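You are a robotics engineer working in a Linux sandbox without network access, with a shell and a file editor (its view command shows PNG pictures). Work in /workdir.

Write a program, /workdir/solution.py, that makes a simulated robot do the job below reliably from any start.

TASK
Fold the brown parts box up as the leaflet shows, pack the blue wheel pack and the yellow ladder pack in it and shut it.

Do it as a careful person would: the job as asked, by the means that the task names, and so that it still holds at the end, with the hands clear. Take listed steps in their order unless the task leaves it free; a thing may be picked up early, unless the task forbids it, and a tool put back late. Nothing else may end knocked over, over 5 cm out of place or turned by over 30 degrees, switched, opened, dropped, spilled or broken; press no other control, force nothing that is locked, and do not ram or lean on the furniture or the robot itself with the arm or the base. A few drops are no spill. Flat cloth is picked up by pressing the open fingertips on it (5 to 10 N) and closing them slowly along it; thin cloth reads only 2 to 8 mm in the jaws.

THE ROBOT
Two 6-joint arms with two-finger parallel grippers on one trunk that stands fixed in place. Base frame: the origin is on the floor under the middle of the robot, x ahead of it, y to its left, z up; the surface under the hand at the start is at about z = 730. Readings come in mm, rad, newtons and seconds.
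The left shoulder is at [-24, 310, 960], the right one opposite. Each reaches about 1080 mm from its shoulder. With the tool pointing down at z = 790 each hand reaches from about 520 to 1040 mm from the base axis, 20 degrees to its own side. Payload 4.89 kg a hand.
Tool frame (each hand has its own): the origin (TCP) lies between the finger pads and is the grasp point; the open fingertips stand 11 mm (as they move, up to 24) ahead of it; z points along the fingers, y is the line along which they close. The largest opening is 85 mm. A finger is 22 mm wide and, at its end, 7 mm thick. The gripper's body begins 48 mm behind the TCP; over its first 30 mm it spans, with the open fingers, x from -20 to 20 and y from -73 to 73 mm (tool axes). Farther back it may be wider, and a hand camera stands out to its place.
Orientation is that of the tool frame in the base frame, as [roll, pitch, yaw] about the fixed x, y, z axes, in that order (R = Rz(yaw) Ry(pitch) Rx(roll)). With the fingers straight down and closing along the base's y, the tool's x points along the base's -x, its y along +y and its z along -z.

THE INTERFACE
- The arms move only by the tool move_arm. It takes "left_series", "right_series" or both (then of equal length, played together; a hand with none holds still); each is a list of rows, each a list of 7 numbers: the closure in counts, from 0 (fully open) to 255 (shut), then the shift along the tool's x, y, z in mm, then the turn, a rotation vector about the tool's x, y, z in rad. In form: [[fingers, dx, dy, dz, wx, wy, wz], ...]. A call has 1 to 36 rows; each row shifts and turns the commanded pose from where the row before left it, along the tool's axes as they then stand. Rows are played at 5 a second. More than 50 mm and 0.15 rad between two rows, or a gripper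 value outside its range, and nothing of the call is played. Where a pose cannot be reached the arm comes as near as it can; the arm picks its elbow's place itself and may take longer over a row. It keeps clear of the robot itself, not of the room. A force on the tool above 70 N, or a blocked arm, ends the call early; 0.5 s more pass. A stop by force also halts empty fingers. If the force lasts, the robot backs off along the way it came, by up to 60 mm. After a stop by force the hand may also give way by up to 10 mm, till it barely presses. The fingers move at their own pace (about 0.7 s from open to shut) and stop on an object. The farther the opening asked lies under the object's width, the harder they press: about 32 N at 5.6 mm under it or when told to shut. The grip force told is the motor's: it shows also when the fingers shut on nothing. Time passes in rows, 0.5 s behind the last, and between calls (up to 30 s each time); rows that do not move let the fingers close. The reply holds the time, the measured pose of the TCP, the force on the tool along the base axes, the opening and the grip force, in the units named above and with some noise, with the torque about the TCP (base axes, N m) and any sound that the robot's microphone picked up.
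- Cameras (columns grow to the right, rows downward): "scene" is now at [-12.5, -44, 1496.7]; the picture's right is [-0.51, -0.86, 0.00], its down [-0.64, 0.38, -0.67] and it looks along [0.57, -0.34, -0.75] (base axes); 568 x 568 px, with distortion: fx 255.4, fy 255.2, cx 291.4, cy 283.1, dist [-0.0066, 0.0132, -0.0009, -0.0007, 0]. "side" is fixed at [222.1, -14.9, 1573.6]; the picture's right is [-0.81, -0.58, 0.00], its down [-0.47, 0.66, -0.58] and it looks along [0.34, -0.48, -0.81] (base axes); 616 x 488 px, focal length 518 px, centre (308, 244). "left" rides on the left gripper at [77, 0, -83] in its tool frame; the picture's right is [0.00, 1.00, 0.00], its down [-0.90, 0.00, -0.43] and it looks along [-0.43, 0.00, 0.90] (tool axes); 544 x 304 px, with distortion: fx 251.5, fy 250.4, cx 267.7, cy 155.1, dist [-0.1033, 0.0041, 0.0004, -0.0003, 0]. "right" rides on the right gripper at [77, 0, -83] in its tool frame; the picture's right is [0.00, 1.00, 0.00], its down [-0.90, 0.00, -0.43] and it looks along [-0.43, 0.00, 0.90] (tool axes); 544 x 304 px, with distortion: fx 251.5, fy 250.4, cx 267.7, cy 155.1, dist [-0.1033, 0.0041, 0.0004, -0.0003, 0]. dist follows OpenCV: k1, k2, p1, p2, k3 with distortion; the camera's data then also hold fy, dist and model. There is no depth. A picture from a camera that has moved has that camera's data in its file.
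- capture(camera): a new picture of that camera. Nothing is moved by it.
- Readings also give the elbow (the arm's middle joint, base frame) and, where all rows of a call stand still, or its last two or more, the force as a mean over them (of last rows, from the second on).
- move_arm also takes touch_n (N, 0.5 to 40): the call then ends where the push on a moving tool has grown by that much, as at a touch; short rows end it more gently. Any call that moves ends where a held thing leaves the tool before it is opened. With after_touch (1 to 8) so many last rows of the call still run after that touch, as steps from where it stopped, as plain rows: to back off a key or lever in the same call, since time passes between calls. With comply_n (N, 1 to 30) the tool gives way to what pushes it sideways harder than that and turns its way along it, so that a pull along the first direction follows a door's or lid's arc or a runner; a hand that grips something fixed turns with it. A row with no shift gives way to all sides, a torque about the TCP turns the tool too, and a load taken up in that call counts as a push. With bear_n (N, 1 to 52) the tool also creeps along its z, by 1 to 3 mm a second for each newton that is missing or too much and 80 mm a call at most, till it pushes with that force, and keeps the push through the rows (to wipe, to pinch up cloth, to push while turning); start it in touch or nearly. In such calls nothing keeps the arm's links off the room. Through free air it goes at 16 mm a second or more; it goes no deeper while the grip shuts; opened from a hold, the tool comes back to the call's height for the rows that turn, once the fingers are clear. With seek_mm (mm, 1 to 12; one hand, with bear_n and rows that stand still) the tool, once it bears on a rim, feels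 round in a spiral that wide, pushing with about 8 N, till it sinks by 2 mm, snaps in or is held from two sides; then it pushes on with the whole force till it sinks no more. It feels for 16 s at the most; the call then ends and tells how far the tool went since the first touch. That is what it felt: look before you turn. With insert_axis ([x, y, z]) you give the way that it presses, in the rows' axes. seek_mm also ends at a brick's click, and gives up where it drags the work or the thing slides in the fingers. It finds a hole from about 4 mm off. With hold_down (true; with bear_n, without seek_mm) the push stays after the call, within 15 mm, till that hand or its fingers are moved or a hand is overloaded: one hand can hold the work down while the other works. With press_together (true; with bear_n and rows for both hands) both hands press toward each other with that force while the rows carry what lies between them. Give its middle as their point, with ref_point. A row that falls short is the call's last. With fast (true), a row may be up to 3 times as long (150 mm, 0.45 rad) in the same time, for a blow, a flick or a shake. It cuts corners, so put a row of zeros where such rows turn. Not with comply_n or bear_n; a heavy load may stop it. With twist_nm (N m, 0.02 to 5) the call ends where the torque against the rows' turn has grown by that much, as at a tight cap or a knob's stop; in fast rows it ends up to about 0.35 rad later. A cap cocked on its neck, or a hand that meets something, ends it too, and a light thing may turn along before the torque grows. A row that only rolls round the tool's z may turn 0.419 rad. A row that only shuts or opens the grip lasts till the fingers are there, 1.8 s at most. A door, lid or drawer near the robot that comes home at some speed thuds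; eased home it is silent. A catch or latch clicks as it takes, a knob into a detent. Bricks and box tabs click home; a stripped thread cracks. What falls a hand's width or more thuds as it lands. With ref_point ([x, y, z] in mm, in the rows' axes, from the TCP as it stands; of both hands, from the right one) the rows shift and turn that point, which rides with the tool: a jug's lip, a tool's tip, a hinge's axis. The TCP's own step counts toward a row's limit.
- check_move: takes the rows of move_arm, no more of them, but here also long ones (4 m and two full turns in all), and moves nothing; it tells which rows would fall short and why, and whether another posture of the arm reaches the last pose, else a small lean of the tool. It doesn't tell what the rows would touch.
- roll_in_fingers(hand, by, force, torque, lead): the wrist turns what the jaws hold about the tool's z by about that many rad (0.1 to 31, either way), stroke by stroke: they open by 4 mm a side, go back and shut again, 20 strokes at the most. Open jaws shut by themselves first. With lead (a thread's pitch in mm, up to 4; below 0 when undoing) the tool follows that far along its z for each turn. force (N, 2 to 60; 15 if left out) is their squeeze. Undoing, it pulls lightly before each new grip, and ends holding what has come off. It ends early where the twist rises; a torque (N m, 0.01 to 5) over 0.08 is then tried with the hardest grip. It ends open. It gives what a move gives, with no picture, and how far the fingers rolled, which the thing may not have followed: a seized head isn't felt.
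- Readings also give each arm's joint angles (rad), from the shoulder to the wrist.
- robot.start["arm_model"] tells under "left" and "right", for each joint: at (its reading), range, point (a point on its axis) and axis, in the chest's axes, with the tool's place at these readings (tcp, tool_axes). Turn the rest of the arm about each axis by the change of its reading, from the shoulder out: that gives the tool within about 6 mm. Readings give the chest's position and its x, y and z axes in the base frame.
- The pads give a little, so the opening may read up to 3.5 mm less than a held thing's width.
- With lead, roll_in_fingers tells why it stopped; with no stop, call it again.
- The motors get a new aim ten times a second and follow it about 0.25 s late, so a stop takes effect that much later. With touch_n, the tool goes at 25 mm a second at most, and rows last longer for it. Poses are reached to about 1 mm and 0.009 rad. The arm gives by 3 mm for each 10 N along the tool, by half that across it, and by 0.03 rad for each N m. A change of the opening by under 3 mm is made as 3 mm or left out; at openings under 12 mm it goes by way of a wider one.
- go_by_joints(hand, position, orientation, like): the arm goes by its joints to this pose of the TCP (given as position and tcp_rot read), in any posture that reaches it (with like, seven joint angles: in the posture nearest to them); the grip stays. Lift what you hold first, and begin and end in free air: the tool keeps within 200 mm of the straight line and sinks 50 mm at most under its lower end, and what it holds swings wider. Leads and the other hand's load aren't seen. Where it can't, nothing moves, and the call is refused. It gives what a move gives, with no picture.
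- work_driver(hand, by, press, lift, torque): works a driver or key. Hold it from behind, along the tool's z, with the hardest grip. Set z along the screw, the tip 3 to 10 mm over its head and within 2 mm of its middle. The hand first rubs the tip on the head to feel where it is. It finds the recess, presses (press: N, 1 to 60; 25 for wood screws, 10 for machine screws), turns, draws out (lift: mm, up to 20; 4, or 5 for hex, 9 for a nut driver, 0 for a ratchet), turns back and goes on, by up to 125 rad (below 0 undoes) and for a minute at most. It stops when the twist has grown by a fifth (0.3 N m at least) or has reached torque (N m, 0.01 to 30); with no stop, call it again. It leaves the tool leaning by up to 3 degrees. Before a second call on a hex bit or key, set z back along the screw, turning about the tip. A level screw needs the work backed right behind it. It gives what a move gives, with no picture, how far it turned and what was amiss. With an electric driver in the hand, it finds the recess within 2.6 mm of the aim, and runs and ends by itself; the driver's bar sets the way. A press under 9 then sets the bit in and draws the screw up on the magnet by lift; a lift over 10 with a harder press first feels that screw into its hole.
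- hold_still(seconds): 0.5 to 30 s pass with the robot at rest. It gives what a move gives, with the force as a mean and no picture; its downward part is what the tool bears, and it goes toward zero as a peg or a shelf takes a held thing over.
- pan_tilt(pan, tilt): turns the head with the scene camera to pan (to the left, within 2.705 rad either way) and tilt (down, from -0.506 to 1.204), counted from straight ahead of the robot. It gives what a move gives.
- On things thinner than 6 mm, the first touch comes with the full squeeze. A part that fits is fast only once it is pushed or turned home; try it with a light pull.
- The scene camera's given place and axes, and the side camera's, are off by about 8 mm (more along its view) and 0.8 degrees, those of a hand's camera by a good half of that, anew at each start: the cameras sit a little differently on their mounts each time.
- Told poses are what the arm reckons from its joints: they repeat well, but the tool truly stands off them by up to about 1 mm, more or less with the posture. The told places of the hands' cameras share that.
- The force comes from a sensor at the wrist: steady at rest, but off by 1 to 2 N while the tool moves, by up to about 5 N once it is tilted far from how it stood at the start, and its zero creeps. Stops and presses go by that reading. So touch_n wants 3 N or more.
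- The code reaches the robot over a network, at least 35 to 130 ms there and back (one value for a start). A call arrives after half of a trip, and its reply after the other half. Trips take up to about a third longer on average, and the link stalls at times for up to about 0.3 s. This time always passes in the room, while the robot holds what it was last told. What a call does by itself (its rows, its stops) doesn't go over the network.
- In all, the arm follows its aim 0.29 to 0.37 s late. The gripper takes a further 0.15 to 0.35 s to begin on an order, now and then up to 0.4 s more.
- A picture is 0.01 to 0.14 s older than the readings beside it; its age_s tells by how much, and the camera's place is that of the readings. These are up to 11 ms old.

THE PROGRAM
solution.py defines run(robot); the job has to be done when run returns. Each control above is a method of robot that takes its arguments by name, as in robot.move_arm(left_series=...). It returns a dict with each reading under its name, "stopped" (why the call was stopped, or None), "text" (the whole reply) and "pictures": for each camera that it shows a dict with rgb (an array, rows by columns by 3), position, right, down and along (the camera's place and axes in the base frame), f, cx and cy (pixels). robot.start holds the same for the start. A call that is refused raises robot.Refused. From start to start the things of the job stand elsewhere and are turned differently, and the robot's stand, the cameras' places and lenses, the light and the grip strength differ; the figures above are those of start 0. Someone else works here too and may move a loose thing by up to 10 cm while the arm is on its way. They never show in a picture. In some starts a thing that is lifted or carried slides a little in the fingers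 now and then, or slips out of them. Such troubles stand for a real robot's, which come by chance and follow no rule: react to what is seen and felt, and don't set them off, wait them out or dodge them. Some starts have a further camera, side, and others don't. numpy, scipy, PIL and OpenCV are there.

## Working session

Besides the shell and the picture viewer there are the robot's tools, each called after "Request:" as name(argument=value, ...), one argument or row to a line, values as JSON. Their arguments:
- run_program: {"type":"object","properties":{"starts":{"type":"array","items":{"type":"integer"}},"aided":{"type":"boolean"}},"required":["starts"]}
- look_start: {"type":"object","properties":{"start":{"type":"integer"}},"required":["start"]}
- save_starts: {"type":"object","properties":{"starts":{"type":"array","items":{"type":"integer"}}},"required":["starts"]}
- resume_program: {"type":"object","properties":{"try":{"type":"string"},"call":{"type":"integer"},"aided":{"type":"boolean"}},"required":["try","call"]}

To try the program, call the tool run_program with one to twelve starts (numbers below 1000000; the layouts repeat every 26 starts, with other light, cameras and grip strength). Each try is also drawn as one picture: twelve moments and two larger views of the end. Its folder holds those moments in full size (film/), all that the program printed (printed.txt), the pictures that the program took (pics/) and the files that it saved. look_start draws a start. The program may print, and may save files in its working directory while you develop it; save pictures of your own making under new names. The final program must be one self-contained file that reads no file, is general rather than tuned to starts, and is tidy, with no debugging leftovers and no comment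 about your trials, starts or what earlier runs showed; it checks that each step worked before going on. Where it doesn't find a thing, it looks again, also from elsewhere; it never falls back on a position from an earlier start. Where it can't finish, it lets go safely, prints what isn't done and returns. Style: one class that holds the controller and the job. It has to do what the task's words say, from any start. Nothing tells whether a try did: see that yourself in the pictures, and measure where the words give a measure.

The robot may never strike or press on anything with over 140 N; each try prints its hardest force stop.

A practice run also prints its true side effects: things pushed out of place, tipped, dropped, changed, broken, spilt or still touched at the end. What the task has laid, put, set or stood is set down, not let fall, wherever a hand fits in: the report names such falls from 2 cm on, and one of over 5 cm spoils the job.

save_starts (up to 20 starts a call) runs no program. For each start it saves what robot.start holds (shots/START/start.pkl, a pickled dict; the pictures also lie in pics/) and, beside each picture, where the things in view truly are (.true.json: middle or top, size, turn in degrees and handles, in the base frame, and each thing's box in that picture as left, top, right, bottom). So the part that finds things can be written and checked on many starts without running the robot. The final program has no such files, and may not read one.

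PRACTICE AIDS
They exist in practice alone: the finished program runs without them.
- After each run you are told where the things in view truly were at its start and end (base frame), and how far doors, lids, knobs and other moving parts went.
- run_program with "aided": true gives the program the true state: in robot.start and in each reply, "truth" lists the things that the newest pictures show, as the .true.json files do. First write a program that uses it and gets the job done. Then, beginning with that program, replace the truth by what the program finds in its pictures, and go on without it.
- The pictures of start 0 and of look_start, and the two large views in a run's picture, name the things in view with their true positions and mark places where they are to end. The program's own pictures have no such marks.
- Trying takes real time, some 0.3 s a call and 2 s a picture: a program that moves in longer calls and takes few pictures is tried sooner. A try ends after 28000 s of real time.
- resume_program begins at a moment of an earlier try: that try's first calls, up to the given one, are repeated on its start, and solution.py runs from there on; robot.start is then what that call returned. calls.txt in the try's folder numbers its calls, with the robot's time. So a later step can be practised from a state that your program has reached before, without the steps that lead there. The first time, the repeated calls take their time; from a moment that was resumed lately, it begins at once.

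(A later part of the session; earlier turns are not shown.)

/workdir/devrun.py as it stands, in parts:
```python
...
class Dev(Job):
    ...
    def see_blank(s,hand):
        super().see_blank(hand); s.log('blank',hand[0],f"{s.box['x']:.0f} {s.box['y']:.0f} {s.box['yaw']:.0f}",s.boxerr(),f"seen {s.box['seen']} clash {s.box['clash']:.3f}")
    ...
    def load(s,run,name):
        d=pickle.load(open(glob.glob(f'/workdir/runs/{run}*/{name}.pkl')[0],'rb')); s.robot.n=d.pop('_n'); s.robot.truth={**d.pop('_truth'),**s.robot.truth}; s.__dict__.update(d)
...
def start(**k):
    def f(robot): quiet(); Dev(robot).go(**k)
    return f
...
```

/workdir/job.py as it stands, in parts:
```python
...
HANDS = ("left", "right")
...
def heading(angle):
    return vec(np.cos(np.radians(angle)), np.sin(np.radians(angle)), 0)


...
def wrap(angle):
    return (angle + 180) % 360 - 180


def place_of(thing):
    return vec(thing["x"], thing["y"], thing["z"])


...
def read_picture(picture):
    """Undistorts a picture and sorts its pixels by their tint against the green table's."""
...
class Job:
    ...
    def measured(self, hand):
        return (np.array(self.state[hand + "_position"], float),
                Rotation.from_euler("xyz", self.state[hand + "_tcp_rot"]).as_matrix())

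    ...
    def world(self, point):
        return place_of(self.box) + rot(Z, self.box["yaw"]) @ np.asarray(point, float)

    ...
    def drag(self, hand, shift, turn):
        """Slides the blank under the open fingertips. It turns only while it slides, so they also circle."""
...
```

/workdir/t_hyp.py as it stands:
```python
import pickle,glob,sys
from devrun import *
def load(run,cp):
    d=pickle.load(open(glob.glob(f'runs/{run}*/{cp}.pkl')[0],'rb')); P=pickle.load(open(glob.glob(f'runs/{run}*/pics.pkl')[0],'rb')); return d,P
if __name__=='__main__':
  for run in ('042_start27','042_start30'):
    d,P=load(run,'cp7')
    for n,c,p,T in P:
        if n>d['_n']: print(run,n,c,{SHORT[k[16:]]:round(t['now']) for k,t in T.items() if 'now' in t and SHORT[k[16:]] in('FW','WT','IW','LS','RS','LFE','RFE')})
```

Request:
run_program(
  starts=[26,31,32,36,37,44],
  aided=true,
)

```text
start 26: the program ran to its end; ended at 816 s after 341 calls; force stops 0; side effects: none; picture: runs/058_start26/film.png
truly, at the start (base frame, mm): brown parts box middle [587.0, -295.0, 731.0], turned -117.0 degrees; blue wheel pack middle [612.0, -705.0, 747.0], turned -146.0 degrees; brown parts box inside top [589.0, -296.0, 733.0], turned -117.0 degrees; yellow ladder pack middle [562.0, -630.0, 747.0], turned -146.0 degrees; brown parts box right side middle [539.0, -387.0, 731.0], turned to 0.0 degrees (shut 90.0, open 0.0); spares project board middle [587.0, -668.0, 734.0], turned -146.0 degrees; brown parts box right back ear middle [613.0, -425.0, 731.0], turned to 0.0 degrees (shut 90.0, open 0.0); brown parts box right front ear middle [464.0, -347.0, 731.0], turned to -0.0 degrees (shut 90.0, open 0.0); brown parts box left front ear middle [559.0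, -165.0, 731.0], turned to -0.0 degrees (shut 90.0, open 0.0); brown parts box right lid wing middle [690.0, -453.0, 731.0], turned to 0.0 degrees (shut 90.0, open 0.0); brown parts box left side middle [635.0, -204.0, 731.0], turned to 0.0 degrees (shut 90.0, open 0.0); brown parts box back wall middle [661.0, -334.0, 731.0], turned to -0.0 degrees (shut 90.0, open 0.0); brown parts box front wall middle [513.0, -257.0, 731.0], turned to -0.0 degrees (shut 90.0, open 0.0); brown parts box inner wall middle [469.0, -234.0, 731.0], turned to 0.0 degrees (shut 90.0, open 0.0); brown parts box wall top middle [491.0, -245.0, 731.0], turned to -0.0 degrees (shut 90.0, open 0.0); brown parts box lid middle [730.0, -370.0, 731.0], turned to -0.0 degrees (shut 90.0, open 0.0)
truly, at the end (base frame, mm): brown parts box middle [541.0, -51.0, 731.0], turned -92.0 degrees; blue wheel pack middle [612.0, -705.0, 747.0], turned -146.0 degrees; brown parts box inside top [542.0, -51.0, 733.0], turned -92.0 degrees; yellow ladder pack middle [562.0, -630.0, 747.0], turned -146.0 degrees; spares project board middle [587.0, -668.0, 734.0], turned -146.0 degrees; parts box leaflet middle [980.0, -462.0, 863.0], turned -82.0 degrees
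truly, parts that move: brown parts box right side turns from 90 (shut) to 0 (open) degrees: 0 at the start, 0 to 161 on the way, 90.1 at the end; brown parts box right back ear turns from 90 (shut) to 0 (open) degrees: 0 at the start, -78.8 to 158.8 on the way, 85.4 at the end; brown parts box right front ear turns from 90 (shut) to 0 (open) degrees: -0 at the start, -78.9 to 145.3 on the way, 89.5 at the end; brown parts box left front ear turns from 90 (shut) to 0 (open) degrees: -0 at the start, -77.8 to 145.1 on the way, 89.5 at the end; brown parts box right lid wing turns from 90 (shut) to 0 (open) degrees: 0 at the start, 0 to 172 on the way, 91.6 at the end; brown parts box left side turns from 90 (shut) to 0 (open) degrees: 0 at the start, 0 to 160.7 on the way, 89.5 at the end; brown parts box back wall turns from 90 (shut) to 0 (open) degrees: -0 at the start, -0.8 to 90.7 on the way, 36.6 at the end; brown parts box front wall turns from 90 (shut) to 0 (open) degrees: -0 at the start, -0 to 91.5 on the way, 89.4 at the end

start 31: the program ran to its end; ended at 849 s after 357 calls; force stops 0; side effects: none; picture: runs/058_start31/film.png
truly, at the start (base frame, mm): brown parts box middle [639.0, 113.0, 731.0], turned -9.0 degrees; blue wheel pack middle [900.0, -121.0, 747.0], turned -161.0 degrees; brown parts box inside top [640.0, 114.0, 733.0], turned -9.0 degrees; yellow ladder pack middle [871.0, -35.0, 747.0], turned -161.0 degrees; brown parts box lid middle [665.0, 272.0, 731.0], turned to -0.0 degrees (shut 90.0, open 0.0); brown parts box lid flap middle [676.0, 344.0, 731.0], turned to 0.0 degrees (shut 90.0, open 0.0); brown parts box inner wall middle [618.0, -18.0, 731.0], turned to 0.0 degrees (shut 90.0, open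 0.0); brown parts box right lid wing middle [757.0, 260.0, 731.0], turned to 0.0 degrees (shut 90.0, open 0.0); brown parts box left lid wing middle [574.0, 289.0, 731.0], turned to 0.0 degrees (shut 90.0, open 0.0); brown parts box back wall middle [652.0, 195.0, 731.0], turned to -0.0 degrees (shut 90.0, open 0.0); brown parts box wall top middle [622.0, 6.0, 731.0], turned to -0.0 degrees (shut 90.0, open 0.0); brown parts box left front ear middle [524.0, 45.0, 731.0], turned to -0.0 degrees (shut 90.0, open 0.0); brown parts box right back ear middle [754.0, 178.0, 731.0], turned to 0.0 degrees (shut 90.0, open 0.0); brown parts box front wall middle [626.0, 30.0, 731.0], turned to -0.0 degrees (shut 90.0, open 0.0); brown parts box left back ear middle [551.0, 210.0, 731.0], turned to 0.0 degrees (shut 90.0, open 0.0); brown parts box right front ear middle [727.0, 12.0, 731.0], turned to -0.0 degrees (shut 90.0, open 0.0)
truly, at the end (base frame, mm): brown parts box middle [569.0, 180.0, 731.0], turned -75.0 degrees; blue wheel pack middle [548.0, 172.0, 741.0], turned -73.0 degrees; brown parts box inside top [570.0, 180.0, 733.0], turned -75.0 degrees; yellow ladder pack middle [592.0, 187.0, 741.0], turned -76.0 degrees; brown parts box right lid wing middle [593.0, 107.0, 757.0], turned to 89.4 degrees (shut 90.0, open 0.0); brown parts box left lid wing middle [554.0, 256.0, 757.0], turned to 90.2 degrees (shut 90.0, open 0.0); brown parts box right side middle [590.0, 101.0, 753.0], turned to 90.2 degrees (shut 90.0, open 0.0); brown parts box left side middle [548.0, 259.0, 753.0], turned to 89.5 degrees (shut 90.0, open 0.0); brown parts box right back ear middle [640.0, 140.0, 753.0], turned to 89.4 degrees (shut 90.0, open 0.0); brown parts box left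 back ear middle [610.0, 250.0, 753.0], turned to 89.5 degrees (shut 90.0, open 0.0); brown parts box lid middle [576.0, 182.0, 773.0], turned to 94.8 degrees (shut 90.0, open 0.0); brown parts box right front ear middle [526.0, 113.0, 753.0], turned to 89.5 degrees (shut 90.0, open 0.0); brown parts box left front ear middle [498.0, 218.0, 753.0], turned to 89.5 degrees (shut 90.0, open 0.0); brown parts box wall top middle [512.0, 165.0, 775.0], turned to 81.8 degrees (shut 90.0, open 0.0); brown parts box back wall middle [629.0, 196.0, 753.0], turned to 87.2 degrees (shut 90.0, open 0.0); brown parts box lid flap middle [520.0, 167.0, 753.0], turned to 84.8 degrees (shut 90.0, open 0.0)
truly, parts that move: brown parts box lid turns from 90 (shut) to 0 (open) degrees: -0 at the start, -0.1 to 94.8 on the way, 94.8 at the end; brown parts box lid flap turns from 90 (shut) to 0 (open) degrees: 0 at the start, 0 to 101.2 on the way, 84.8 at the end; brown parts box inner wall turns from 90 (shut) to 0 (open) degrees: 0 at the start, 0 to 107.9 on the way, 97.2 at the end; brown parts box right lid wing turns from 90 (shut) to 0 (open) degrees: 0 at the start, 0 to 171 on the way, 89.4 at the end; brown parts box left lid wing turns from 90 (shut) to 0 (open) degrees: 0 at the start, 0 to 172 on the way, 90.2 at the end; brown parts box back wall turns from 90 (shut) to 0 (open) degrees: -0 at the start, -0.8 to 90.6 on the way, 87.2 at the end; brown parts box wall top turns from 90 (shut) to 0 (open) degrees: -0 at the start, -0 to 97.4 on the way, 81.8 at the end; brown parts box left front ear turns from 90 (shut) to 0 (open) degrees: -0 at the start, -78.5 to 142.9 on the way, 89.5 at the end

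start 32: the program ran to its end; ended at 891 s after 366 calls; force stops 0; side effects: none; picture: runs/058_start32/film.png
truly, at the start (base frame, mm): brown parts box middle [805.0, 44.0, 731.0], turned -16.0 degrees; blue wheel pack middle [1056.0, -148.0, 747.0], turned -13.0 degrees; brown parts box inside top [806.0, 46.0, 733.0], turned -16.0 degrees; yellow ladder pack middle [1036.0, -236.0, 747.0], turned -13.0 degrees; brown parts box left back ear middle [729.0, 152.0, 731.0], turned to 0.0 degrees (shut 90.0, open 0.0); brown parts box left lid wing middle [761.0, 228.0, 731.0], turned to 0.0 degrees (shut 90.0, open 0.0); brown parts box left side middle [706.0, 73.0, 731.0], turned to 0.0 degrees (shut 90.0, open 0.0); brown parts box left front ear middle [683.0, -9.0, 731.0], turned to -0.0 degrees (shut 90.0, open 0.0); brown parts box back wall middle [828.0, 124.0, 731.0], turned to -0.0 degrees (shut 90.0, open 0.0); brown parts box lid middle [850.0, 199.0, 731.0], turned to -0.0 degrees (shut 90.0, open 0.0); brown parts box lid flap middle [870.0, 270.0, 731.0], turned to 0.0 degrees (shut 90.0, open 0.0); brown parts box front wall middle [782.0, -36.0, 731.0], turned to -0.0 degrees (shut 90.0, open 0.0); brown parts box wall top middle [775.0, -59.0, 731.0], turned to -0.0 degrees (shut 90.0, open 0.0)
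truly, at the end (base frame, mm): brown parts box middle [617.0, 120.0, 731.0], turned -91.0 degrees; blue wheel pack middle [636.0, 117.0, 741.0], turned 89.0 degrees; brown parts box inside top [618.0, 120.0, 733.0], turned -91.0 degrees; yellow ladder pack middle [595.0, 121.0, 741.0], turned 89.0 degrees; brown parts box left lid wing middle [623.0, 197.0, 756.0], turned to 90.0 degrees (shut 90.0, open 0.0); brown parts box right lid wing middle [621.0, 43.0, 756.0], turned to 89.9 degrees (shut 90.0, open 0.0); brown parts box left side middle [618.0, 201.0, 753.0], turned to 89.6 degrees (shut 90.0, open 0.0); brown parts box right side middle [616.0, 38.0, 753.0], turned to 90.0 degrees (shut 90.0, open 0.0); brown parts box left back ear middle [676.0, 176.0, 753.0], turned to 89.4 degrees (shut 90.0, open 0.0); brown parts box right back ear middle [674.0, 62.0, 753.0], turned to 89.4 degrees (shut 90.0, open 0.0); brown parts box lid middle [624.0, 120.0, 772.0], turned to 95.3 degrees (shut 90.0, open 0.0); brown parts box left front ear middle [559.0, 175.0, 753.0], turned to 89.5 degrees (shut 90.0, open 0.0); brown parts box right front ear middle [558.0, 66.0, 753.0], turned to 89.5 degrees (shut 90.0, open 0.0); brown parts box wall top middle [558.0, 121.0, 775.0], turned to 81.5 degrees (shut 90.0, open 0.0); brown parts box back wall middle [679.0, 119.0, 753.0], turned to 87.2 degrees (shut 90.0, open 0.0); brown parts box inner wall middle [562.0, 120.0, 754.0], turned to 97.5 degrees (shut 90.0, open 0.0)
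truly, parts that move: brown parts box left back ear turns from 90 (shut) to 0 (open) degrees: 0 at the start, -78.7 to 156.8 on the way, 89.4 at the end; brown parts box left lid wing turns from 90 (shut) to 0 (open) degrees: 0 at the start, 0 to 172 on the way, 90 at the end; brown parts box left side turns from 90 (shut) to 0 (open) degrees: 0 at the start, 0 to 160.9 on the way, 89.6 at the end; brown parts box left front ear turns from 90 (shut) to 0 (open) degrees: -0 at the start, -78.8 to 139.9 on the way, 89.5 at the end; brown parts box back wall turns from 90 (shut) to 0 (open) degrees: -0 at the start, -0.9 to 90.6 on the way, 87.2 at the end; brown parts box lid turns from 90 (shut) to 0 (open) degrees: -0 at the start, -0.3 to 95.3 on the way, 95.3 at the end; brown parts box lid flap turns from 90 (shut) to 0 (open) degrees: 0 at the start, 0 to 107.8 on the way, 84.2 at the end; brown parts box front wall turns from 90 (shut) to 0 (open) degrees: -0 at the start, -0 to 91.2 on the way, 89.4 at the end

start 36: the program ran to its end; ended at 875 s after 364 calls; force stops 0; side effects: none; picture: runs/058_start36/film.png
truly, at the start (base frame, mm): brown parts box middle [631.0, 99.0, 731.0], turned 16.0 degrees; blue wheel pack middle [884.0, 35.0, 747.0], turned 64.0 degrees; brown parts box inside top [631.0, 101.0, 733.0], turned 16.0 degrees; yellow ladder pack middle [965.0, -4.0, 747.0], turned 64.0 degrees; brown parts box lid flap middle [567.0, 325.0, 731.0], turned to 0.0 degrees (shut 90.0, open 0.0); brown parts box lid middle [587.0, 254.0, 731.0], turned to -0.0 degrees (shut 90.0, open 0.0); brown parts box left lid wing middle [497.0, 232.0, 731.0], turned to 0.0 degrees (shut 90.0, open 0.0); brown parts box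 right lid wing middle [676.0, 282.0, 731.0], turned to 0.0 degrees (shut 90.0, open 0.0); brown parts box back wall middle [608.0, 179.0, 731.0], turned to -0.0 degrees (shut 90.0, open 0.0); brown parts box left front ear middle [555.0, -11.0, 731.0], turned to -0.0 degrees (shut 90.0, open 0.0); brown parts box right back ear middle [708.0, 207.0, 731.0], turned to 0.0 degrees (shut 90.0, open 0.0); brown parts box left back ear middle [510.0, 151.0, 731.0], turned to 0.0 degrees (shut 90.0, open 0.0); brown parts box inner wall middle [667.0, -28.0, 731.0], turned to 0.0 degrees (shut 90.0, open 0.0); brown parts box wall top middle [661.0, -5.0, 731.0], turned to -0.0 degrees (shut 90.0, open 0.0); brown parts box front wall middle [654.0, 19.0, 731.0], turned to -0.0 degrees (shut 90.0, open 0.0); brown parts box left side middle [532.0, 71.0, 731.0], turned to 0.0 degrees (shut 90.0, open 0.0)
truly, at the end (base frame, mm): brown parts box middle [543.0, 181.0, 731.0], turned -74.0 degrees; blue wheel pack middle [522.0, 176.0, 741.0], turned 103.0 degrees; brown parts box inside top [544.0, 182.0, 733.0], turned -74.0 degrees; yellow ladder pack middle [566.0, 189.0, 741.0], turned 101.0 degrees; brown parts box right lid wing middle [569.0, 109.0, 758.0], turned to 90.1 degrees (shut 90.0, open 0.0); brown parts box left lid wing middle [525.0, 256.0, 758.0], turned to 90.8 degrees (shut 90.0, open 0.0); brown parts box right side middle [565.0, 103.0, 753.0], turned to 89.9 degrees (shut 90.0, open 0.0); brown parts box left side middle [520.0, 260.0, 753.0], turned to 90.0 degrees (shut 90.0, open 0.0); brown parts box right back ear middle [615.0, 143.0, 753.0], turned to 89.3 degrees (shut 90.0, open 0.0); brown parts box left back ear middle [583.0, 253.0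, 753.0], turned to 89.3 degrees (shut 90.0, open 0.0); brown parts box lid middle [549.0, 183.0, 773.0], turned to 93.9 degrees (shut 90.0, open 0.0); brown parts box right front ear middle [502.0, 113.0, 753.0], turned to 89.5 degrees (shut 90.0, open 0.0); brown parts box left front ear middle [471.0, 217.0, 753.0], turned to 89.5 degrees (shut 90.0, open 0.0); brown parts box wall top middle [486.0, 165.0, 775.0], turned to 81.4 degrees (shut 90.0, open 0.0); brown parts box back wall middle [603.0, 199.0, 753.0], turned to 87.1 degrees (shut 90.0, open 0.0); brown parts box lid flap middle [494.0, 167.0, 755.0], turned to 85.6 degrees (shut 90.0, open 0.0)
truly, parts that move: brown parts box lid flap turns from 90 (shut) to 0 (open) degrees: 0 at the start, 0 to 108.4 on the way, 85.6 at the end; brown parts box lid turns from 90 (shut) to 0 (open) degrees: -0 at the start, -0.4 to 93.9 on the way, 93.9 at the end; brown parts box left lid wing turns from 90 (shut) to 0 (open) degrees: 0 at the start, 0 to 172 on the way, 90.8 at the end; brown parts box right lid wing turns from 90 (shut) to 0 (open) degrees: 0 at the start, 0 to 171.8 on the way, 90.1 at the end; brown parts box back wall turns from 90 (shut) to 0 (open) degrees: -0 at the start, -0.9 to 90.9 on the way, 87.1 at the end; brown parts box left front ear turns from 90 (shut) to 0 (open) degrees: -0 at the start, -78.9 to 144.5 on the way, 89.5 at the end; brown parts box right back ear turns from 90 (shut) to 0 (open) degrees: 0 at the start, -76.9 to 162.6 on the way, 89.3 at the end; brown parts box left back ear turns from 90 (shut) to 0 (open) degrees: 0 at the start, -78.8 to 159.1 on the way, 89.3 at the end

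start 37: the program ran to its end; ended at 923 s after 365 calls; force stops 0; side effects: none; picture: runs/058_start37/film.png
truly, at the start (base frame, mm): brown parts box middle [760.0, 154.0, 731.0], turned 105.0 degrees; blue wheel pack middle [983.0, -137.0, 747.0], turned 0.0 degrees; brown parts box inside top [759.0, 153.0, 733.0], turned 105.0 degrees; yellow ladder pack middle [984.0, -227.0, 747.0], turned 0.0 degrees; brown parts box right back ear middle [654.0, 231.0, 731.0], turned to 0.0 degrees (shut 90.0, open 0.0); brown parts box right side middle [733.0, 253.0, 731.0], turned to 0.0 degrees (shut 90.0, open 0.0); brown parts box right lid wing middle [578.0, 200.0, 731.0], turned to 0.0 degrees (shut 90.0, open 0.0); brown parts box right front ear middle [816.0, 276.0, 731.0], turned to -0.0 degrees (shut 90.0, open 0.0); brown parts box back wall middle [680.0, 132.0, 731.0], turned to -0.0 degrees (shut 90.0, open 0.0); brown parts box lid middle [605.0, 111.0, 731.0], turned to -0.0 degrees (shut 90.0, open 0.0); brown parts box front wall middle [841.0, 176.0, 731.0], turned to -0.0 degrees (shut 90.0, open 0.0); brown parts box wall top middle [865.0, 182.0, 731.0], turned to -0.0 degrees (shut 90.0, open 0.0); brown parts box inner wall middle [888.0, 189.0, 731.0], turned to 0.0 degrees (shut 90.0, open 0.0); brown parts box lid flap middle [534.0, 92.0, 731.0], turned to 0.0 degrees (shut 90.0, open 0.0); brown parts box left back ear middle [708.0, 33.0, 731.0], turned to 0.0 degrees (shut 90.0, open 0.0); brown parts box left side middle [788.0, 54.0, 731.0], turned to 0.0 degrees (shut 90.0, open 0.0)
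truly, at the end (base frame, mm): brown parts box middle [602.0, 127.0, 731.0], turned -76.0 degrees; blue wheel pack middle [623.0, 130.0, 741.0], turned 104.0 degrees; brown parts box inside top [603.0, 128.0, 733.0], turned -76.0 degrees; yellow ladder pack middle [580.0, 122.0, 741.0], turned 104.0 degrees; brown parts box left lid wing middle [588.0, 203.0, 755.0], turned to 90.5 degrees (shut 90.0, open 0.0); brown parts box right lid wing middle [626.0, 54.0, 755.0], turned to 89.0 degrees (shut 90.0, open 0.0); brown parts box left side middle [582.0, 206.0, 753.0], turned to 90.0 degrees (shut 90.0, open 0.0); brown parts box right side middle [622.0, 48.0, 753.0], turned to 89.8 degrees (shut 90.0, open 0.0); brown parts box left back ear middle [645.0, 197.0, 753.0], turned to 89.4 degrees (shut 90.0, open 0.0); brown parts box right back ear middle [672.0, 86.0, 753.0], turned to 89.3 degrees (shut 90.0, open 0.0); brown parts box lid middle [609.0, 129.0, 771.0], turned to 96.1 degrees (shut 90.0, open 0.0); brown parts box left front ear middle [532.0, 166.0, 753.0], turned to 89.5 degrees (shut 90.0, open 0.0); brown parts box right front ear middle [558.0, 60.0, 753.0], turned to 89.5 degrees (shut 90.0, open 0.0); brown parts box wall top middle [545.0, 113.0, 775.0], turned to 89.4 degrees (shut 90.0, open 0.0); brown parts box back wall middle [662.0, 142.0, 753.0], turned to 87.3 degrees (shut 90.0, open 0.0); brown parts box inner wall middle [549.0, 114.0, 753.0], turned to 89.6 degrees (shut 90.0, open 0.0)
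truly, parts that move: brown parts box right back ear turns from 90 (shut) to 0 (open) degrees: 0 at the start, -77.2 to 160.6 on the way, 89.3 at the end; brown parts box right side turns from 90 (shut) to 0 (open) degrees: 0 at the start, 0 to 160.5 on the way, 89.8 at the end; brown parts box right lid wing turns from 90 (shut) to 0 (open) degrees: 0 at the start, 0 to 169.4 on the way, 89 at the end; brown parts box right front ear turns from 90 (shut) to 0 (open) degrees: -0 at the start, -77.3 to 147.8 on the way, 89.5 at the end; brown parts box back wall turns from 90 (shut) to 0 (open) degrees: -0 at the start, -0.7 to 90.7 on the way, 87.3 at the end; brown parts box lid turns from 90 (shut) to 0 (open) degrees: -0 at the start, -0.1 to 96.1 on the way, 96.1 at the end; brown parts box front wall turns from 90 (shut) to 0 (open) degrees: -0 at the start, -0 to 91.6 on the way, 89.3 at the end; brown parts box wall top turns from 90 (shut) to 0 (open) degrees: -0 at the start, -0 to 97.2 on the way, 89.4 at the end

start 44: the program ran to its end; ended at 69 s after 30 calls; force stops 1, the hardest at 70 N; side effects: spares box is still touched; spares box back is still touched; picture: runs/058_start44/film.png
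truly, at the start (base frame, mm): brown parts box middle [638.0, 221.0, 731.0], turned 27.0 degrees; blue wheel pack middle [839.0, -114.0, 747.0], turned 144.0 degrees; brown parts box inside top [637.0, 223.0, 733.0], turned 27.0 degrees; yellow ladder pack middle [892.0, -41.0, 747.0], turned 144.0 degrees; brown parts box back wall middle [601.0, 296.0, 731.0], turned to -0.0 degrees (shut 90.0, open 0.0); brown parts box lid middle [565.0, 365.0, 731.0], turned to -0.0 degrees (shut 90.0, open 0.0); brown parts box left back ear middle [509.0, 249.0, 731.0], turned to 0.0 degrees (shut 90.0, open 0.0); brown parts box left lid wing middle [481.0, 326.0, 731.0], turned to 0.0 degrees (shut 90.0, open 0.0); brown parts box right back ear middle [693.0, 342.0, 731.0], turned to 0.0 degrees (shut 90.0, open 0.0); brown parts box right lid wing middle [647.0, 410.0, 731.0], turned to 0.0 degrees (shut 90.0, open 0.0); brown parts box lid flap middle [532.0, 431.0, 731.0], turned to 0.0 degrees (shut 90.0, open 0.0); brown parts box left side middle [546.0, 175.0, 731.0], turned to 0.0 degrees (shut 90.0, open 0.0); brown parts box right side middle [730.0, 268.0, 731.0], turned to 0.0 degrees (shut 90.0, open 0.0); brown parts box front wall middle [676.0, 147.0, 731.0], turned to -0.0 degrees (shut 90.0, open 0.0); brown parts box left front ear middle [585.0, 99.0, 731.0], turned to -0.0 degrees (shut 90.0, open 0.0); brown parts box wall top middle [687.0, 125.0, 731.0], turned to -0.0 degrees (shut 90.0, open 0.0)
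truly, at the end (base frame, mm): brown parts box middle [564.0, 161.0, 731.0], turned -77.0 degrees; blue wheel pack middle [839.0, -114.0, 747.0], turned 144.0 degrees; brown parts box inside top [565.0, 161.0, 733.0], turned -77.0 degrees; yellow ladder pack middle [892.0, -41.0, 747.0], turned 144.0 degrees; brown parts box back wall middle [645.0, 180.0, 731.0], turned to 0.0 degrees (shut 90.0, open 0.0); brown parts box right side middle [587.0, 60.0, 732.0], turned to 1.1 degrees (shut 90.0, open 0.0); brown parts box left side middle [540.0, 261.0, 732.0], turned to 1.0 degrees (shut 90.0, open 0.0); brown parts box right back ear middle [667.0, 79.0, 732.0], turned to 1.1 degrees (shut 90.0, open 0.0); brown parts box left back ear middle [621.0, 280.0, 732.0], turned to 1.0 degrees (shut 90.0, open 0.0); brown parts box front wall middle [483.0, 142.0, 732.0], turned to 0.0 degrees (shut 90.0, open 0.0); brown parts box lid middle [721.0, 197.0, 731.0], turned to -0.0 degrees (shut 90.0, open 0.0); brown parts box wall top middle [458.0, 136.0, 732.0], turned to 0.0 degrees (shut 90.0, open 0.0); brown parts box right front ear middle [504.0, 41.0, 732.0], turned to -0.0 degrees (shut 90.0, open 0.0); brown parts box right lid wing middle [744.0, 107.0, 732.0], turned to 1.0 degrees (shut 90.0, open 0.0); brown parts box left front ear middle [457.0, 242.0, 732.0], turned to 0.4 degrees (shut 90.0, open 0.0); brown parts box left lid wing middle [702.0, 288.0, 732.0], turned to 1.0 degrees (shut 90.0, open 0.0)
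truly, parts that move: brown parts box back wall turns from 90 (shut) to 0 (open) degrees: -0 at the start, -0 to 0.1 on the way, 0 at the end; brown parts box lid turns from 90 (shut) to 0 (open) degrees: -0 at the start, -0 to 0.1 on the way, -0 at the end; brown parts box left back ear turns from 90 (shut) to 0 (open) degrees: 0 at the start, 0 to 1.1 on the way, 1 at the end; brown parts box left lid wing turns from 90 (shut) to 0 (open) degrees: 0 at the start, 0 to 1 on the way, 1 at the end; brown parts box right back ear turns from 90 (shut) to 0 (open) degrees: 0 at the start, 0 to 1.1 on the way, 1.1 at the end; brown parts box right lid wing turns from 90 (shut) to 0 (open) degrees: 0 at the start, 0 to 1 on the way, 1 at the end; brown parts box lid flap turns from 90 (shut) to 0 (open) degrees: 0 at the start, 0 to 0 on the way, 0 at the end; brown parts box left side turns from 90 (shut) to 0 (open) degrees: 0 at the start, 0 to 1 on the way, 1 at the end
```

```bash
cd /workdir; python3 summ.py 058 | cut -c1-420; tail -22 runs/058_start26/log.txt | cut -c1-200; tail -8 runs/058_start44/log.txt | cut -c1-250
```

```text
## 058_start26
   269 t686 pack yellow NO seen 241 clash 0.38 pitch 6 err[ 1.4  0.3 -2.5] -0.6 tilt0 at[578.  43.  17.]
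   285 t715 pack yellow NO seen 244 clash 0.39 pitch 3 err[ 1.6  0.3 -1. ] -0.6 tilt0 at[578.  43.  17.]
   STOPPED the yellow pack doesn't get into the box
  blanks 5 worst [0.7, 1.7, 0.4] 530 -50 -88 0:6 cal(-0.0,1.2,0.7,-0.3) 2:55 3:73 4:91 5:105 6:119 FW=29/29 7:130 FW=89/90 8:159 click 9:163 10:178 11:192 12:214 13:249 BW=35/37 LID=2/-0 14:261 y y y y y y y y y y END BW=37 FW=89 LID=-0 FL=55
## 058_start31
     ! 350 t836 shut:1166 until:717 stopped in row 5 (left hand): the held thing left the tool; the commanded pose is now the  
  blanks 4 worst [3.5, 1.6, 1.0] 570 170 -78 0:6 cal(-0.7,-1.6,0.6,0.1) 2:48 3:66 4:84 5:98 6:112 FW=26/26 7:123 FW=89/90 8:152 click 9:156 10:171 11:185 12:198 13:233 BW=35/35 14:245 b(8,9) b b b b y y y y y 15:332 BW=86/87 LID=95/95 16:357 END LID=95 FL=85 BW=87 FW=89
## 058_start32
   303 t743 pack blue ok seen 277 clash 0.03 pitch 4 err[-6.2 -2.3  8.3] -0.0 tilt0 at[293. 445.  17.]
  blanks 4 worst [2.4, 2.4, 0.7] 610 120 -87 0:6 cal(1.6,-2.0,0.7,0.1) 2:48 3:66 4:84 5:98 6:112 FW=23/22 7:123 FW=90/90 8:152 click 9:156 10:171 11:185 12:198 13:233 BW=34/34 LID=0/-0 14:245 y(3,-9) y y y y(5,9) b b(4,8) b b b b(-7,-3) 15:342 BW=85/87 LID=95/95 16:366 END BW=87 LID=95 FL=84 FW=89
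## 058_start36
   301 t731 pack yellow ok seen 412 clash 0.04 pitch -2 err[ 6.1  1.  -7.2] 0.7 tilt0 at[294. 354.  17.]
  blanks 5 worst [2.4, 1.8, 0.7] 530 180 -73 0:6 cal(-0.3,-1.6,0.6,-0.1) 2:57 3:75 4:93 5:107 6:121 FW=27/27 7:132 FW=91/90 8:161 click 9:165 10:180 11:194 12:207 13:242 BW=35/35 LID=0/-0 14:254 b b b b b y y y y y 15:340 BW=86/87 LID=95/94 16:364 END FL=86 LID=94 BW=87 FW=89
## 058_start37
  blanks 5 worst [2.2, 1.9, 0.8] 590 140 -81 0:6 cal(1.4,0.2,-0.1,0.6) 2:58 3:76 4:94 5:108 6:122 FW=26/25 7:133 FW=90/90 8:162 click 9:166 10:181 11:195 12:208 13:243 BW=37/38 LID=0/0 14:255 y y y y y b b b b b 15:341 BW=86/87 LID=97/96 16:365 END BW=87 LID=96 FW=89 FL=83
## 058_start44
     ! 30 t69 drag:687 lay_out:704 stopped in row 15 (left hand): the force on the tool passed its limit at 70 N (the reading 
   STOPPED stopped in row 15 (left hand): the force on the tool passed its limit at 70 N (the readings are from after the stop); the commanded pose is now the measured one
  blanks 3 worst [0, 0, 0] 590 180 -78 0:6 END BW=0 LID=-0 FL=0 FW=0
265 t679 pack yellow ok seen 425 clash 0.05 pitch -1 err[ 1.3 -1.  -2.6] -0.2 tilt0 at[578.  43.  17.]
269 t686 pack yellow NO seen 241 clash 0.38 pitch 6 err[ 1.4  0.3 -2.5] -0.6 tilt0 at[578.  43.  17.]
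273 t693 pack yellow ok seen 427 clash 0.03 pitch -1 err[ 1.4 -0.9 -3.1] -0.1 tilt0 at[578.  43.  17.]
277 t700 pack yellow NO seen 242 clash 0.38 pitch 5 err[ 1.2  0.3 -2.2] -0.4 tilt0 at[578.  43.  17.]
281 t708 pack yellow ok seen 422 clash 0.04 pitch -0 err[ 1.2 -0.6 -2.5] -0.2 tilt0 at[578.  43.  17.]
285 t715 pack yellow NO seen 244 clash 0.39 pitch 3 err[ 1.6  0.3 -1. ] -0.6 tilt0 at[578.  43.  17.]
289 t722 pack yellow ok seen 425 clash 0.03 pitch -0 err[ 1.1 -0.9 -2.8] -0.2 tilt0 at[578.  43.  17.]
293 t729 pack yellow NO seen 248 clash 0.39 pitch 4 err[ 1.6  0.1 -1.1] -0.7 tilt0 at[578.  43.  17.]
297 t736 pack yellow ok seen 428 clash 0.04 pitch -0 err[ 1.3 -0.8 -2.3] -0.2 tilt0 at[578.  43.  17.]
301 t744 pack yellow NO seen 220 clash 0.38 pitch 5 err[ 1.6  0.1 -1.1] -0.6 tilt0 at[578.  43.  17.]
305 t751 pack yellow ok seen 428 clash 0.03 pitch -0 err[ 1.2 -0.8 -2.5] -0.3 tilt0 at[578.  43.  17.]
309 t758 pack yellow NO seen 219 clash 0.38 pitch 4 err[ 1.3  0.5 -1. ] -0.3 tilt0 at[578.  43.  17.]
313 t765 pack yellow ok seen 430 clash 0.03 pitch -1 err[ 1.5 -1.  -3. ] -0.2 tilt0 at[578.  43.  17.]
317 t773 pack yellow NO seen 220 clash 0.38 pitch 5 err[ 1.3  0.2 -1.4] -0.6 tilt0 at[578.  43.  17.]
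321 t780 pack yellow ok seen 429 clash 0.03 pitch 0 err[ 1.5 -0.7 -2.6] -0.3 tilt0 at[578.  43.  17.]
325 t787 pack yellow NO seen 220 clash 0.39 pitch 3 err[ 1.5  0.3 -0.3] -0.6 tilt0 at[578.  43.  17.]
329 t794 pack yellow ok seen 425 clash 0.03 pitch -2 err[ 1.4 -0.6 -2.9] -0.1 tilt0 at[578.  43.  17.]
333 t801 pack yellow NO seen 251 clash 0.38 pitch 5 err[ 1.1  0.2 -1.9] -0.5 tilt0 at[578.  43.  17.]
337 t808 pack yellow ok seen 428 clash 0.05 pitch -0 err[ 1.2 -0.8 -2.4] -0.4 tilt0 at[578.  43.  17.]
341 t816 pack yellow NO seen 223 clash 0.39 pitch 4 err[ 1.3  0.2 -0.9] -0.6 tilt0 at[578.  43.  17.]
STOPPED the yellow pack doesn't get into the box
RS=90 RBE=85 RFE=90 LFE=90 RW=92 LS=90 BW=37 FW=89 IW=97 WT=82 LID=-0 FL=55 LBE=85 LW=92
6 t4 work place 590 180 -78
6 t4 == 0 find the blank
15 t22 blank l 652 162 26 err(-3.5,5.5,0.5,-0.4) seen 311 clash 0.000
  ! 23 t52 drag:688 lay_out:704 stopped in row 4 (left hand): the held thing left the tool; the commanded pose is now the  
25 t57 blank l 577 185 -75 err(-7.4,0.4,0.5,0.3) seen 413 clash 0.001
  ! 30 t69 drag:687 lay_out:704 stopped in row 15 (left hand): the force on the tool passed its limit at 70 N (the reading 
STOPPED stopped in row 15 (left hand): the force on the tool passed its limit at 70 N (the readings are from after the stop); the commanded pose is now the measured one
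BW=0 LID=-0 LBE=1 LW=1 RBE=1 RW=1 FL=0 LS=1 RS=1 FW=0 LFE=0 WT=0 RFE=-0 IW=0
```

```bash
cd /workdir; cat t_show.py | head -30; sed -n 24,34p runs/058_start44/calls.txt | cut -c1-400; ls runs/058_start44 runs/058_start44/film; python3 - <<'EOF'
import pickle,numpy as np,cv2
from job import *
P=pickle.load(open('runs/058_start26/pics.pkl','rb'))
out=[]
for n,c,p,t in P:
    if n in (265,269):
        v=read_picture(p); im=np.asarray(p['rgb']).copy()
        m=np.dstack([v['yellow']*255,v['lit']*120,v['card']*255]).astype(np.uint8)
        out.append(np.hstack([im,m]))
cv2.imwrite('m.png',np.vstack(out)[...,::-1])
EOF
```

```text
from t_hyp import *
def show(run,cp,calls,over={},truthbox=False):
    d,P=load(run,cp); ims=[]
    for n,c,p,T in P:
        if n in calls:
            v=remounted(read_picture(p),d['mounts'][c]); im=cv2.undistort(np.asarray(p['rgb']),v['lens'],np.array(p['dist'],float))[...,::-1].copy()
            box={**d['box'],**{k:T['brown parts box '+k.replace('flap','lid flap').replace(' wing',' lid wing')]['now'] for k in MINE if 'brown parts box '+k.replace('flap','lid flap').replace(' wing',' lid wing') in T},**over}
            im=cv2.resize(im,None,fx=2,fy=2,interpolation=cv2.INTER_CUBIC); im2=im.copy()
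            for h in outlines(v,box_shape(box)): cv2.polylines(im2,[np.round(h*2+.5).astype(np.int32)],True,(255,255,255),1)
            m=np.dstack([v['table']*0,v['table']*160,v['card']*220]).astype(np.uint8); m=cv2.resize(m,None,fx=2,fy=2,interpolation=cv2.INTER_NEAREST)
            for h in outlines(v,box_shape(box)): cv2.polylines(m,[np.round(h*2+.5).astype(np.int32)],True,(255,255,255),1)
            ims.append(np.hstack([im[40:440,250:850],m[40:440,250:850]]))
    cv2.imwrite('m.png',np.vstack(ims))
if __name__=='__main__': show(sys.argv[1],sys.argv[2],list(map(int,sys.argv[3:])))
24 56.7 s move_arm
25 56.8 s capture
26 59.1 s move_arm
27 61.6 s move_arm
28 64.2 s move_arm
29 65.5 s move_arm
30 68.9 s move_arm
runs/058_start44:
calls.txt
cp0.pkl
film
film.png
log.txt
pics
pics.pkl
printed.txt
solution.py

runs/058_start44/film:
00_0s.png
01_5s.png
02_12s.png
03_18s.png
04_26s.png
05_32s.png
06_32s.png
07_40s.png
08_48s.png
09_57s.png
10_64s.png
11_69s.png
```

View /workdir/m.png

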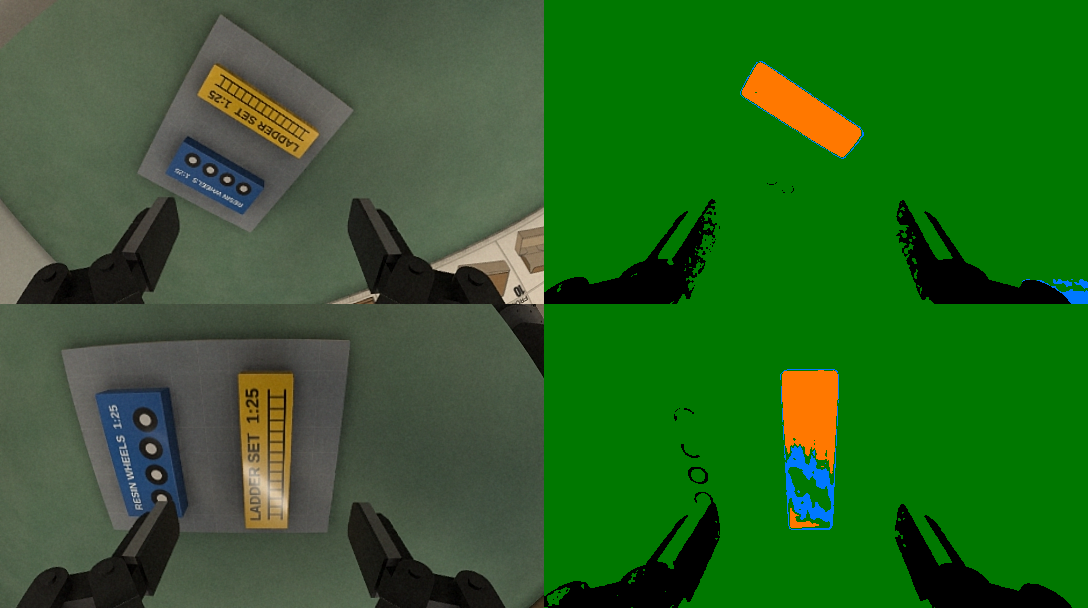

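```bash
cd /workdir; cat > solution.py <<'EOF'
import sys; sys.path.insert(0,'/workdir')
from devrun import *
def run(robot):
    j=Dev(robot); j.load('058_start44','cp0'); s=j
    j.aim={h:(*j.measured(h),85.0) for h in HANDS}
    s.box.update(x=577,y=185,yaw=-75)
    s.see_blank('left')
    def say(kw):
        r=j.robot.last; print(j.robot.n,len(kw['left_series']),np.round(r['left_position'],1),r['left_force'],r['left_moment'],r['left_width'],r['left_grasp_force'],(r['stopped'] or '')[:60])
    j.robot.verbose=say
    goal = place_of(s.work_place) + 40 * heading(s.work_place["yaw"] + 90)
    middle, turn = s.world((0, 40, 0)), wrap(s.work_place["yaw"] - s.box["yaw"])
    print(goal-middle,turn)
    play=s.play
    def stepwise(paths,**k):
        f=sys._getframe(1)
        if f.f_code.co_name=='drag' and isinstance(paths.get('left'),list):
            P=paths['left']
            for i in range(0,len(P),2): play({'left':P[i:i+2]})
        else: return play(paths,**k)
    s.play=stepwise
    s.drag('left',(goal-middle)/.8,turn/.45)
EOF
```

```text
(no output)
```

Request:
resume_program(
  try="058_start44",
  call=25,
  aided=true,
)

```text
start 44: the program ran to its end; ended at 78 s after 16 calls; force stops 0; side effects: none; picture: runs/059_start44/film.png
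truly, at the start (base frame, mm): brown parts box middle [638.0, 221.0, 731.0], turned 27.0 degrees; blue wheel pack middle [839.0, -114.0, 747.0], turned 144.0 degrees; brown parts box inside top [637.0, 223.0, 733.0], turned 27.0 degrees; yellow ladder pack middle [892.0, -41.0, 747.0], turned 144.0 degrees; brown parts box back wall middle [601.0, 296.0, 731.0], turned to -0.0 degrees (shut 90.0, open 0.0); brown parts box lid middle [565.0, 365.0, 731.0], turned to -0.0 degrees (shut 90.0, open 0.0); brown parts box left back ear middle [509.0, 249.0, 731.0], turned to 0.0 degrees (shut 90.0, open 0.0); brown parts box left lid wing middle [481.0, 326.0, 731.0], turned to 0.0 degrees (shut 90.0, open 0.0); brown parts box right back ear middle [693.0, 342.0, 731.0], turned to 0.0 degrees (shut 90.0, open 0.0); brown parts box right lid wing middle [647.0, 410.0, 731.0], turned to 0.0 degrees (shut 90.0, open 0.0); brown parts box lid flap middle [532.0, 431.0, 731.0], turned to 0.0 degrees (shut 90.0, open 0.0); brown parts box left side middle [546.0, 175.0, 731.0], turned to 0.0 degrees (shut 90.0, open 0.0); brown parts box right side middle [730.0, 268.0, 731.0], turned to 0.0 degrees (shut 90.0, open 0.0); brown parts box front wall middle [676.0, 147.0, 731.0], turned to -0.0 degrees (shut 90.0, open 0.0); brown parts box left front ear middle [585.0, 99.0, 731.0], turned to -0.0 degrees (shut 90.0, open 0.0); brown parts box wall top middle [687.0, 125.0, 731.0], turned to -0.0 degrees (shut 90.0, open 0.0)
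truly, at the end (base frame, mm): brown parts box middle [591.0, 172.0, 731.0], turned -78.0 degrees; blue wheel pack middle [839.0, -114.0, 747.0], turned 144.0 degrees; brown parts box inside top [593.0, 172.0, 733.0], turned -78.0 degrees; yellow ladder pack middle [892.0, -41.0, 747.0], turned 144.0 degrees; brown parts box back wall middle [673.0, 189.0, 732.0], turned to 0.0 degrees (shut 90.0, open 0.0); brown parts box left back ear middle [651.0, 290.0, 732.0], turned to 1.1 degrees (shut 90.0, open 0.0); brown parts box left side middle [570.0, 273.0, 732.0], turned to 1.1 degrees (shut 90.0, open 0.0); brown parts box right back ear middle [693.0, 88.0, 732.0], turned to 1.0 degrees (shut 90.0, open 0.0); brown parts box right side middle [612.0, 71.0, 732.0], turned to 1.0 degrees (shut 90.0, open 0.0); brown parts box lid middle [749.0, 205.0, 732.0], turned to -0.0 degrees (shut 90.0, open 0.0); brown parts box front wall middle [510.0, 155.0, 732.0], turned to 0.1 degrees (shut 90.0, open 0.0); brown parts box wall top middle [485.0, 150.0, 732.0], turned to 0.0 degrees (shut 90.0, open 0.0); brown parts box left lid wing middle [733.0, 296.0, 732.0], turned to 1.0 degrees (shut 90.0, open 0.0); brown parts box right lid wing middle [771.0, 115.0, 732.0], turned to 1.0 degrees (shut 90.0, open 0.0); brown parts box left front ear middle [487.0, 255.0, 732.0], turned to 0.4 degrees (shut 90.0, open 0.0); brown parts box right front ear middle [529.0, 54.0, 732.0], turned to -0.0 degrees (shut 90.0, open 0.0)
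truly, parts that move: brown parts box back wall turns from 90 (shut) to 0 (open) degrees: -0 at the start, -0 to 0.1 on the way, 0 at the end; brown parts box lid turns from 90 (shut) to 0 (open) degrees: -0 at the start, -0.1 to 0.1 on the way, -0 at the end; brown parts box left back ear turns from 90 (shut) to 0 (open) degrees: 0 at the start, 0 to 1.2 on the way, 1.1 at the end; brown parts box left lid wing turns from 90 (shut) to 0 (open) degrees: 0 at the start, 0 to 1 on the way, 1 at the end; brown parts box right back ear turns from 90 (shut) to 0 (open) degrees: 0 at the start, 0 to 1 on the way, 1 at the end; brown parts box right lid wing turns from 90 (shut) to 0 (open) degrees: 0 at the start, 0 to 1 on the way, 1 at the end; brown parts box lid flap turns from 90 (shut) to 0 (open) degrees: 0 at the start, 0 to 0 on the way, 0 at the end; brown parts box left side turns from 90 (shut) to 0 (open) degrees: 0 at the start, 0 to 1.3 on the way, 1.1 at the end
8 t58 blank l 577 185 -75 err(-7.4,0.3,0.5,0.2) seen 424 clash 0.000
[13.1 -7.3  0. ] -3.1134260552122157
9 8 [613.7 194.6 798.6] [0.1, -0.7, 0.3] [0.11, 0.02, 0.03] 85.2 0.0 
10 9 [614.  194.5 754. ] [0.4, -0.7, 0.3] [0.1, 0.07, 0.0] 85.2 0.0 
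11 11 [614.1 194.6 744.1] [0.8, -0.1, 0.8] [0.03, 0.14, 0.03] 85.2 0.2 stopped in row 9 (left hand): the force on the tool changed 
12 3 [613.9 194.7 743.5] [-2.5, 0.7, 12.1] [0.17, 0.08, 0.06] 85.6 0.0 
13 2 [610.9 208.5 743.1] [3.2, -3.5, 8.9] [-0.05, 0.14, 0.07] 86.0 1.2 
14 2 [596.9 217.1 743.2] [3.9, -1.2, 8.0] [0.21, 0.07, 0.04] 86.0 1.1 
15 2 [582.  211.7 743.6] [3.8, 2.8, 9.9] [0.19, 0.01, -0.02] 85.6 0.4 
16 2 [572.8 196.1 743.7] [1.4, 3.8, 7.9] [0.2, -0.02, 0.03] 85.6 0.3 
17 2 [577.3 176.8 743.5] [-0.6, 3.7, 9.4] [0.1, 0.01, 0.21] 85.6 0.5 
18 2 [593.  164.6 742.8] [-2.8, 2.7, 9.7] [0.09, 0.09, 0.06] 86.4 2.0 
19 2 [612.5 164.3 742.6] [-4.5, -0.3, 10.6] [-0.09, 0.11, -0.03] 86.8 2.1 
  ! 20 t76 stopped in row 2 (left hand): the held thing left the tool; the commanded pose is now the  
20 2 [626.8 175.6 743.3] [0.1, -0.8, 2.8] [0.08, 0.04, 0.01] 86.0 0.2 stopped in row 2 (left hand): the held thing left the tool; 
21 1 [630.  184.9 742.9] [-2.2, -5.3, 12.3] [-0.16, 0.18, 0.02] 86.4 2.1 
22 4 [630.2 187.2 752.4] [0.3, -0.2, -0.1] [0.04, 0.05, -0.01] 85.2 0.0
```

View /workdir/runs/058_start44/film/11_69s.png

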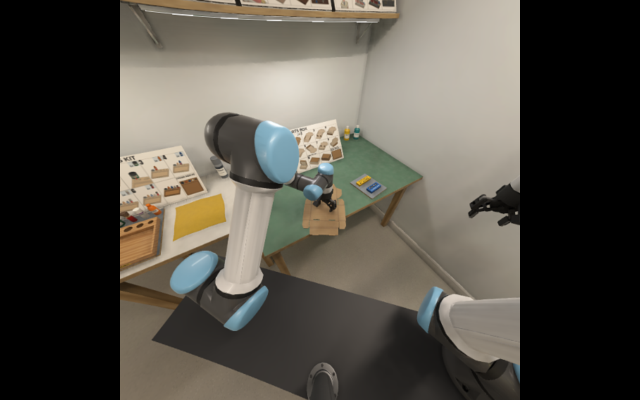

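```bash
cd /workdir; cat > solution.py <<'EOF'
def run(robot):
    print(robot.start['text'][:1300])
EOF
```

```text
(no output)
```

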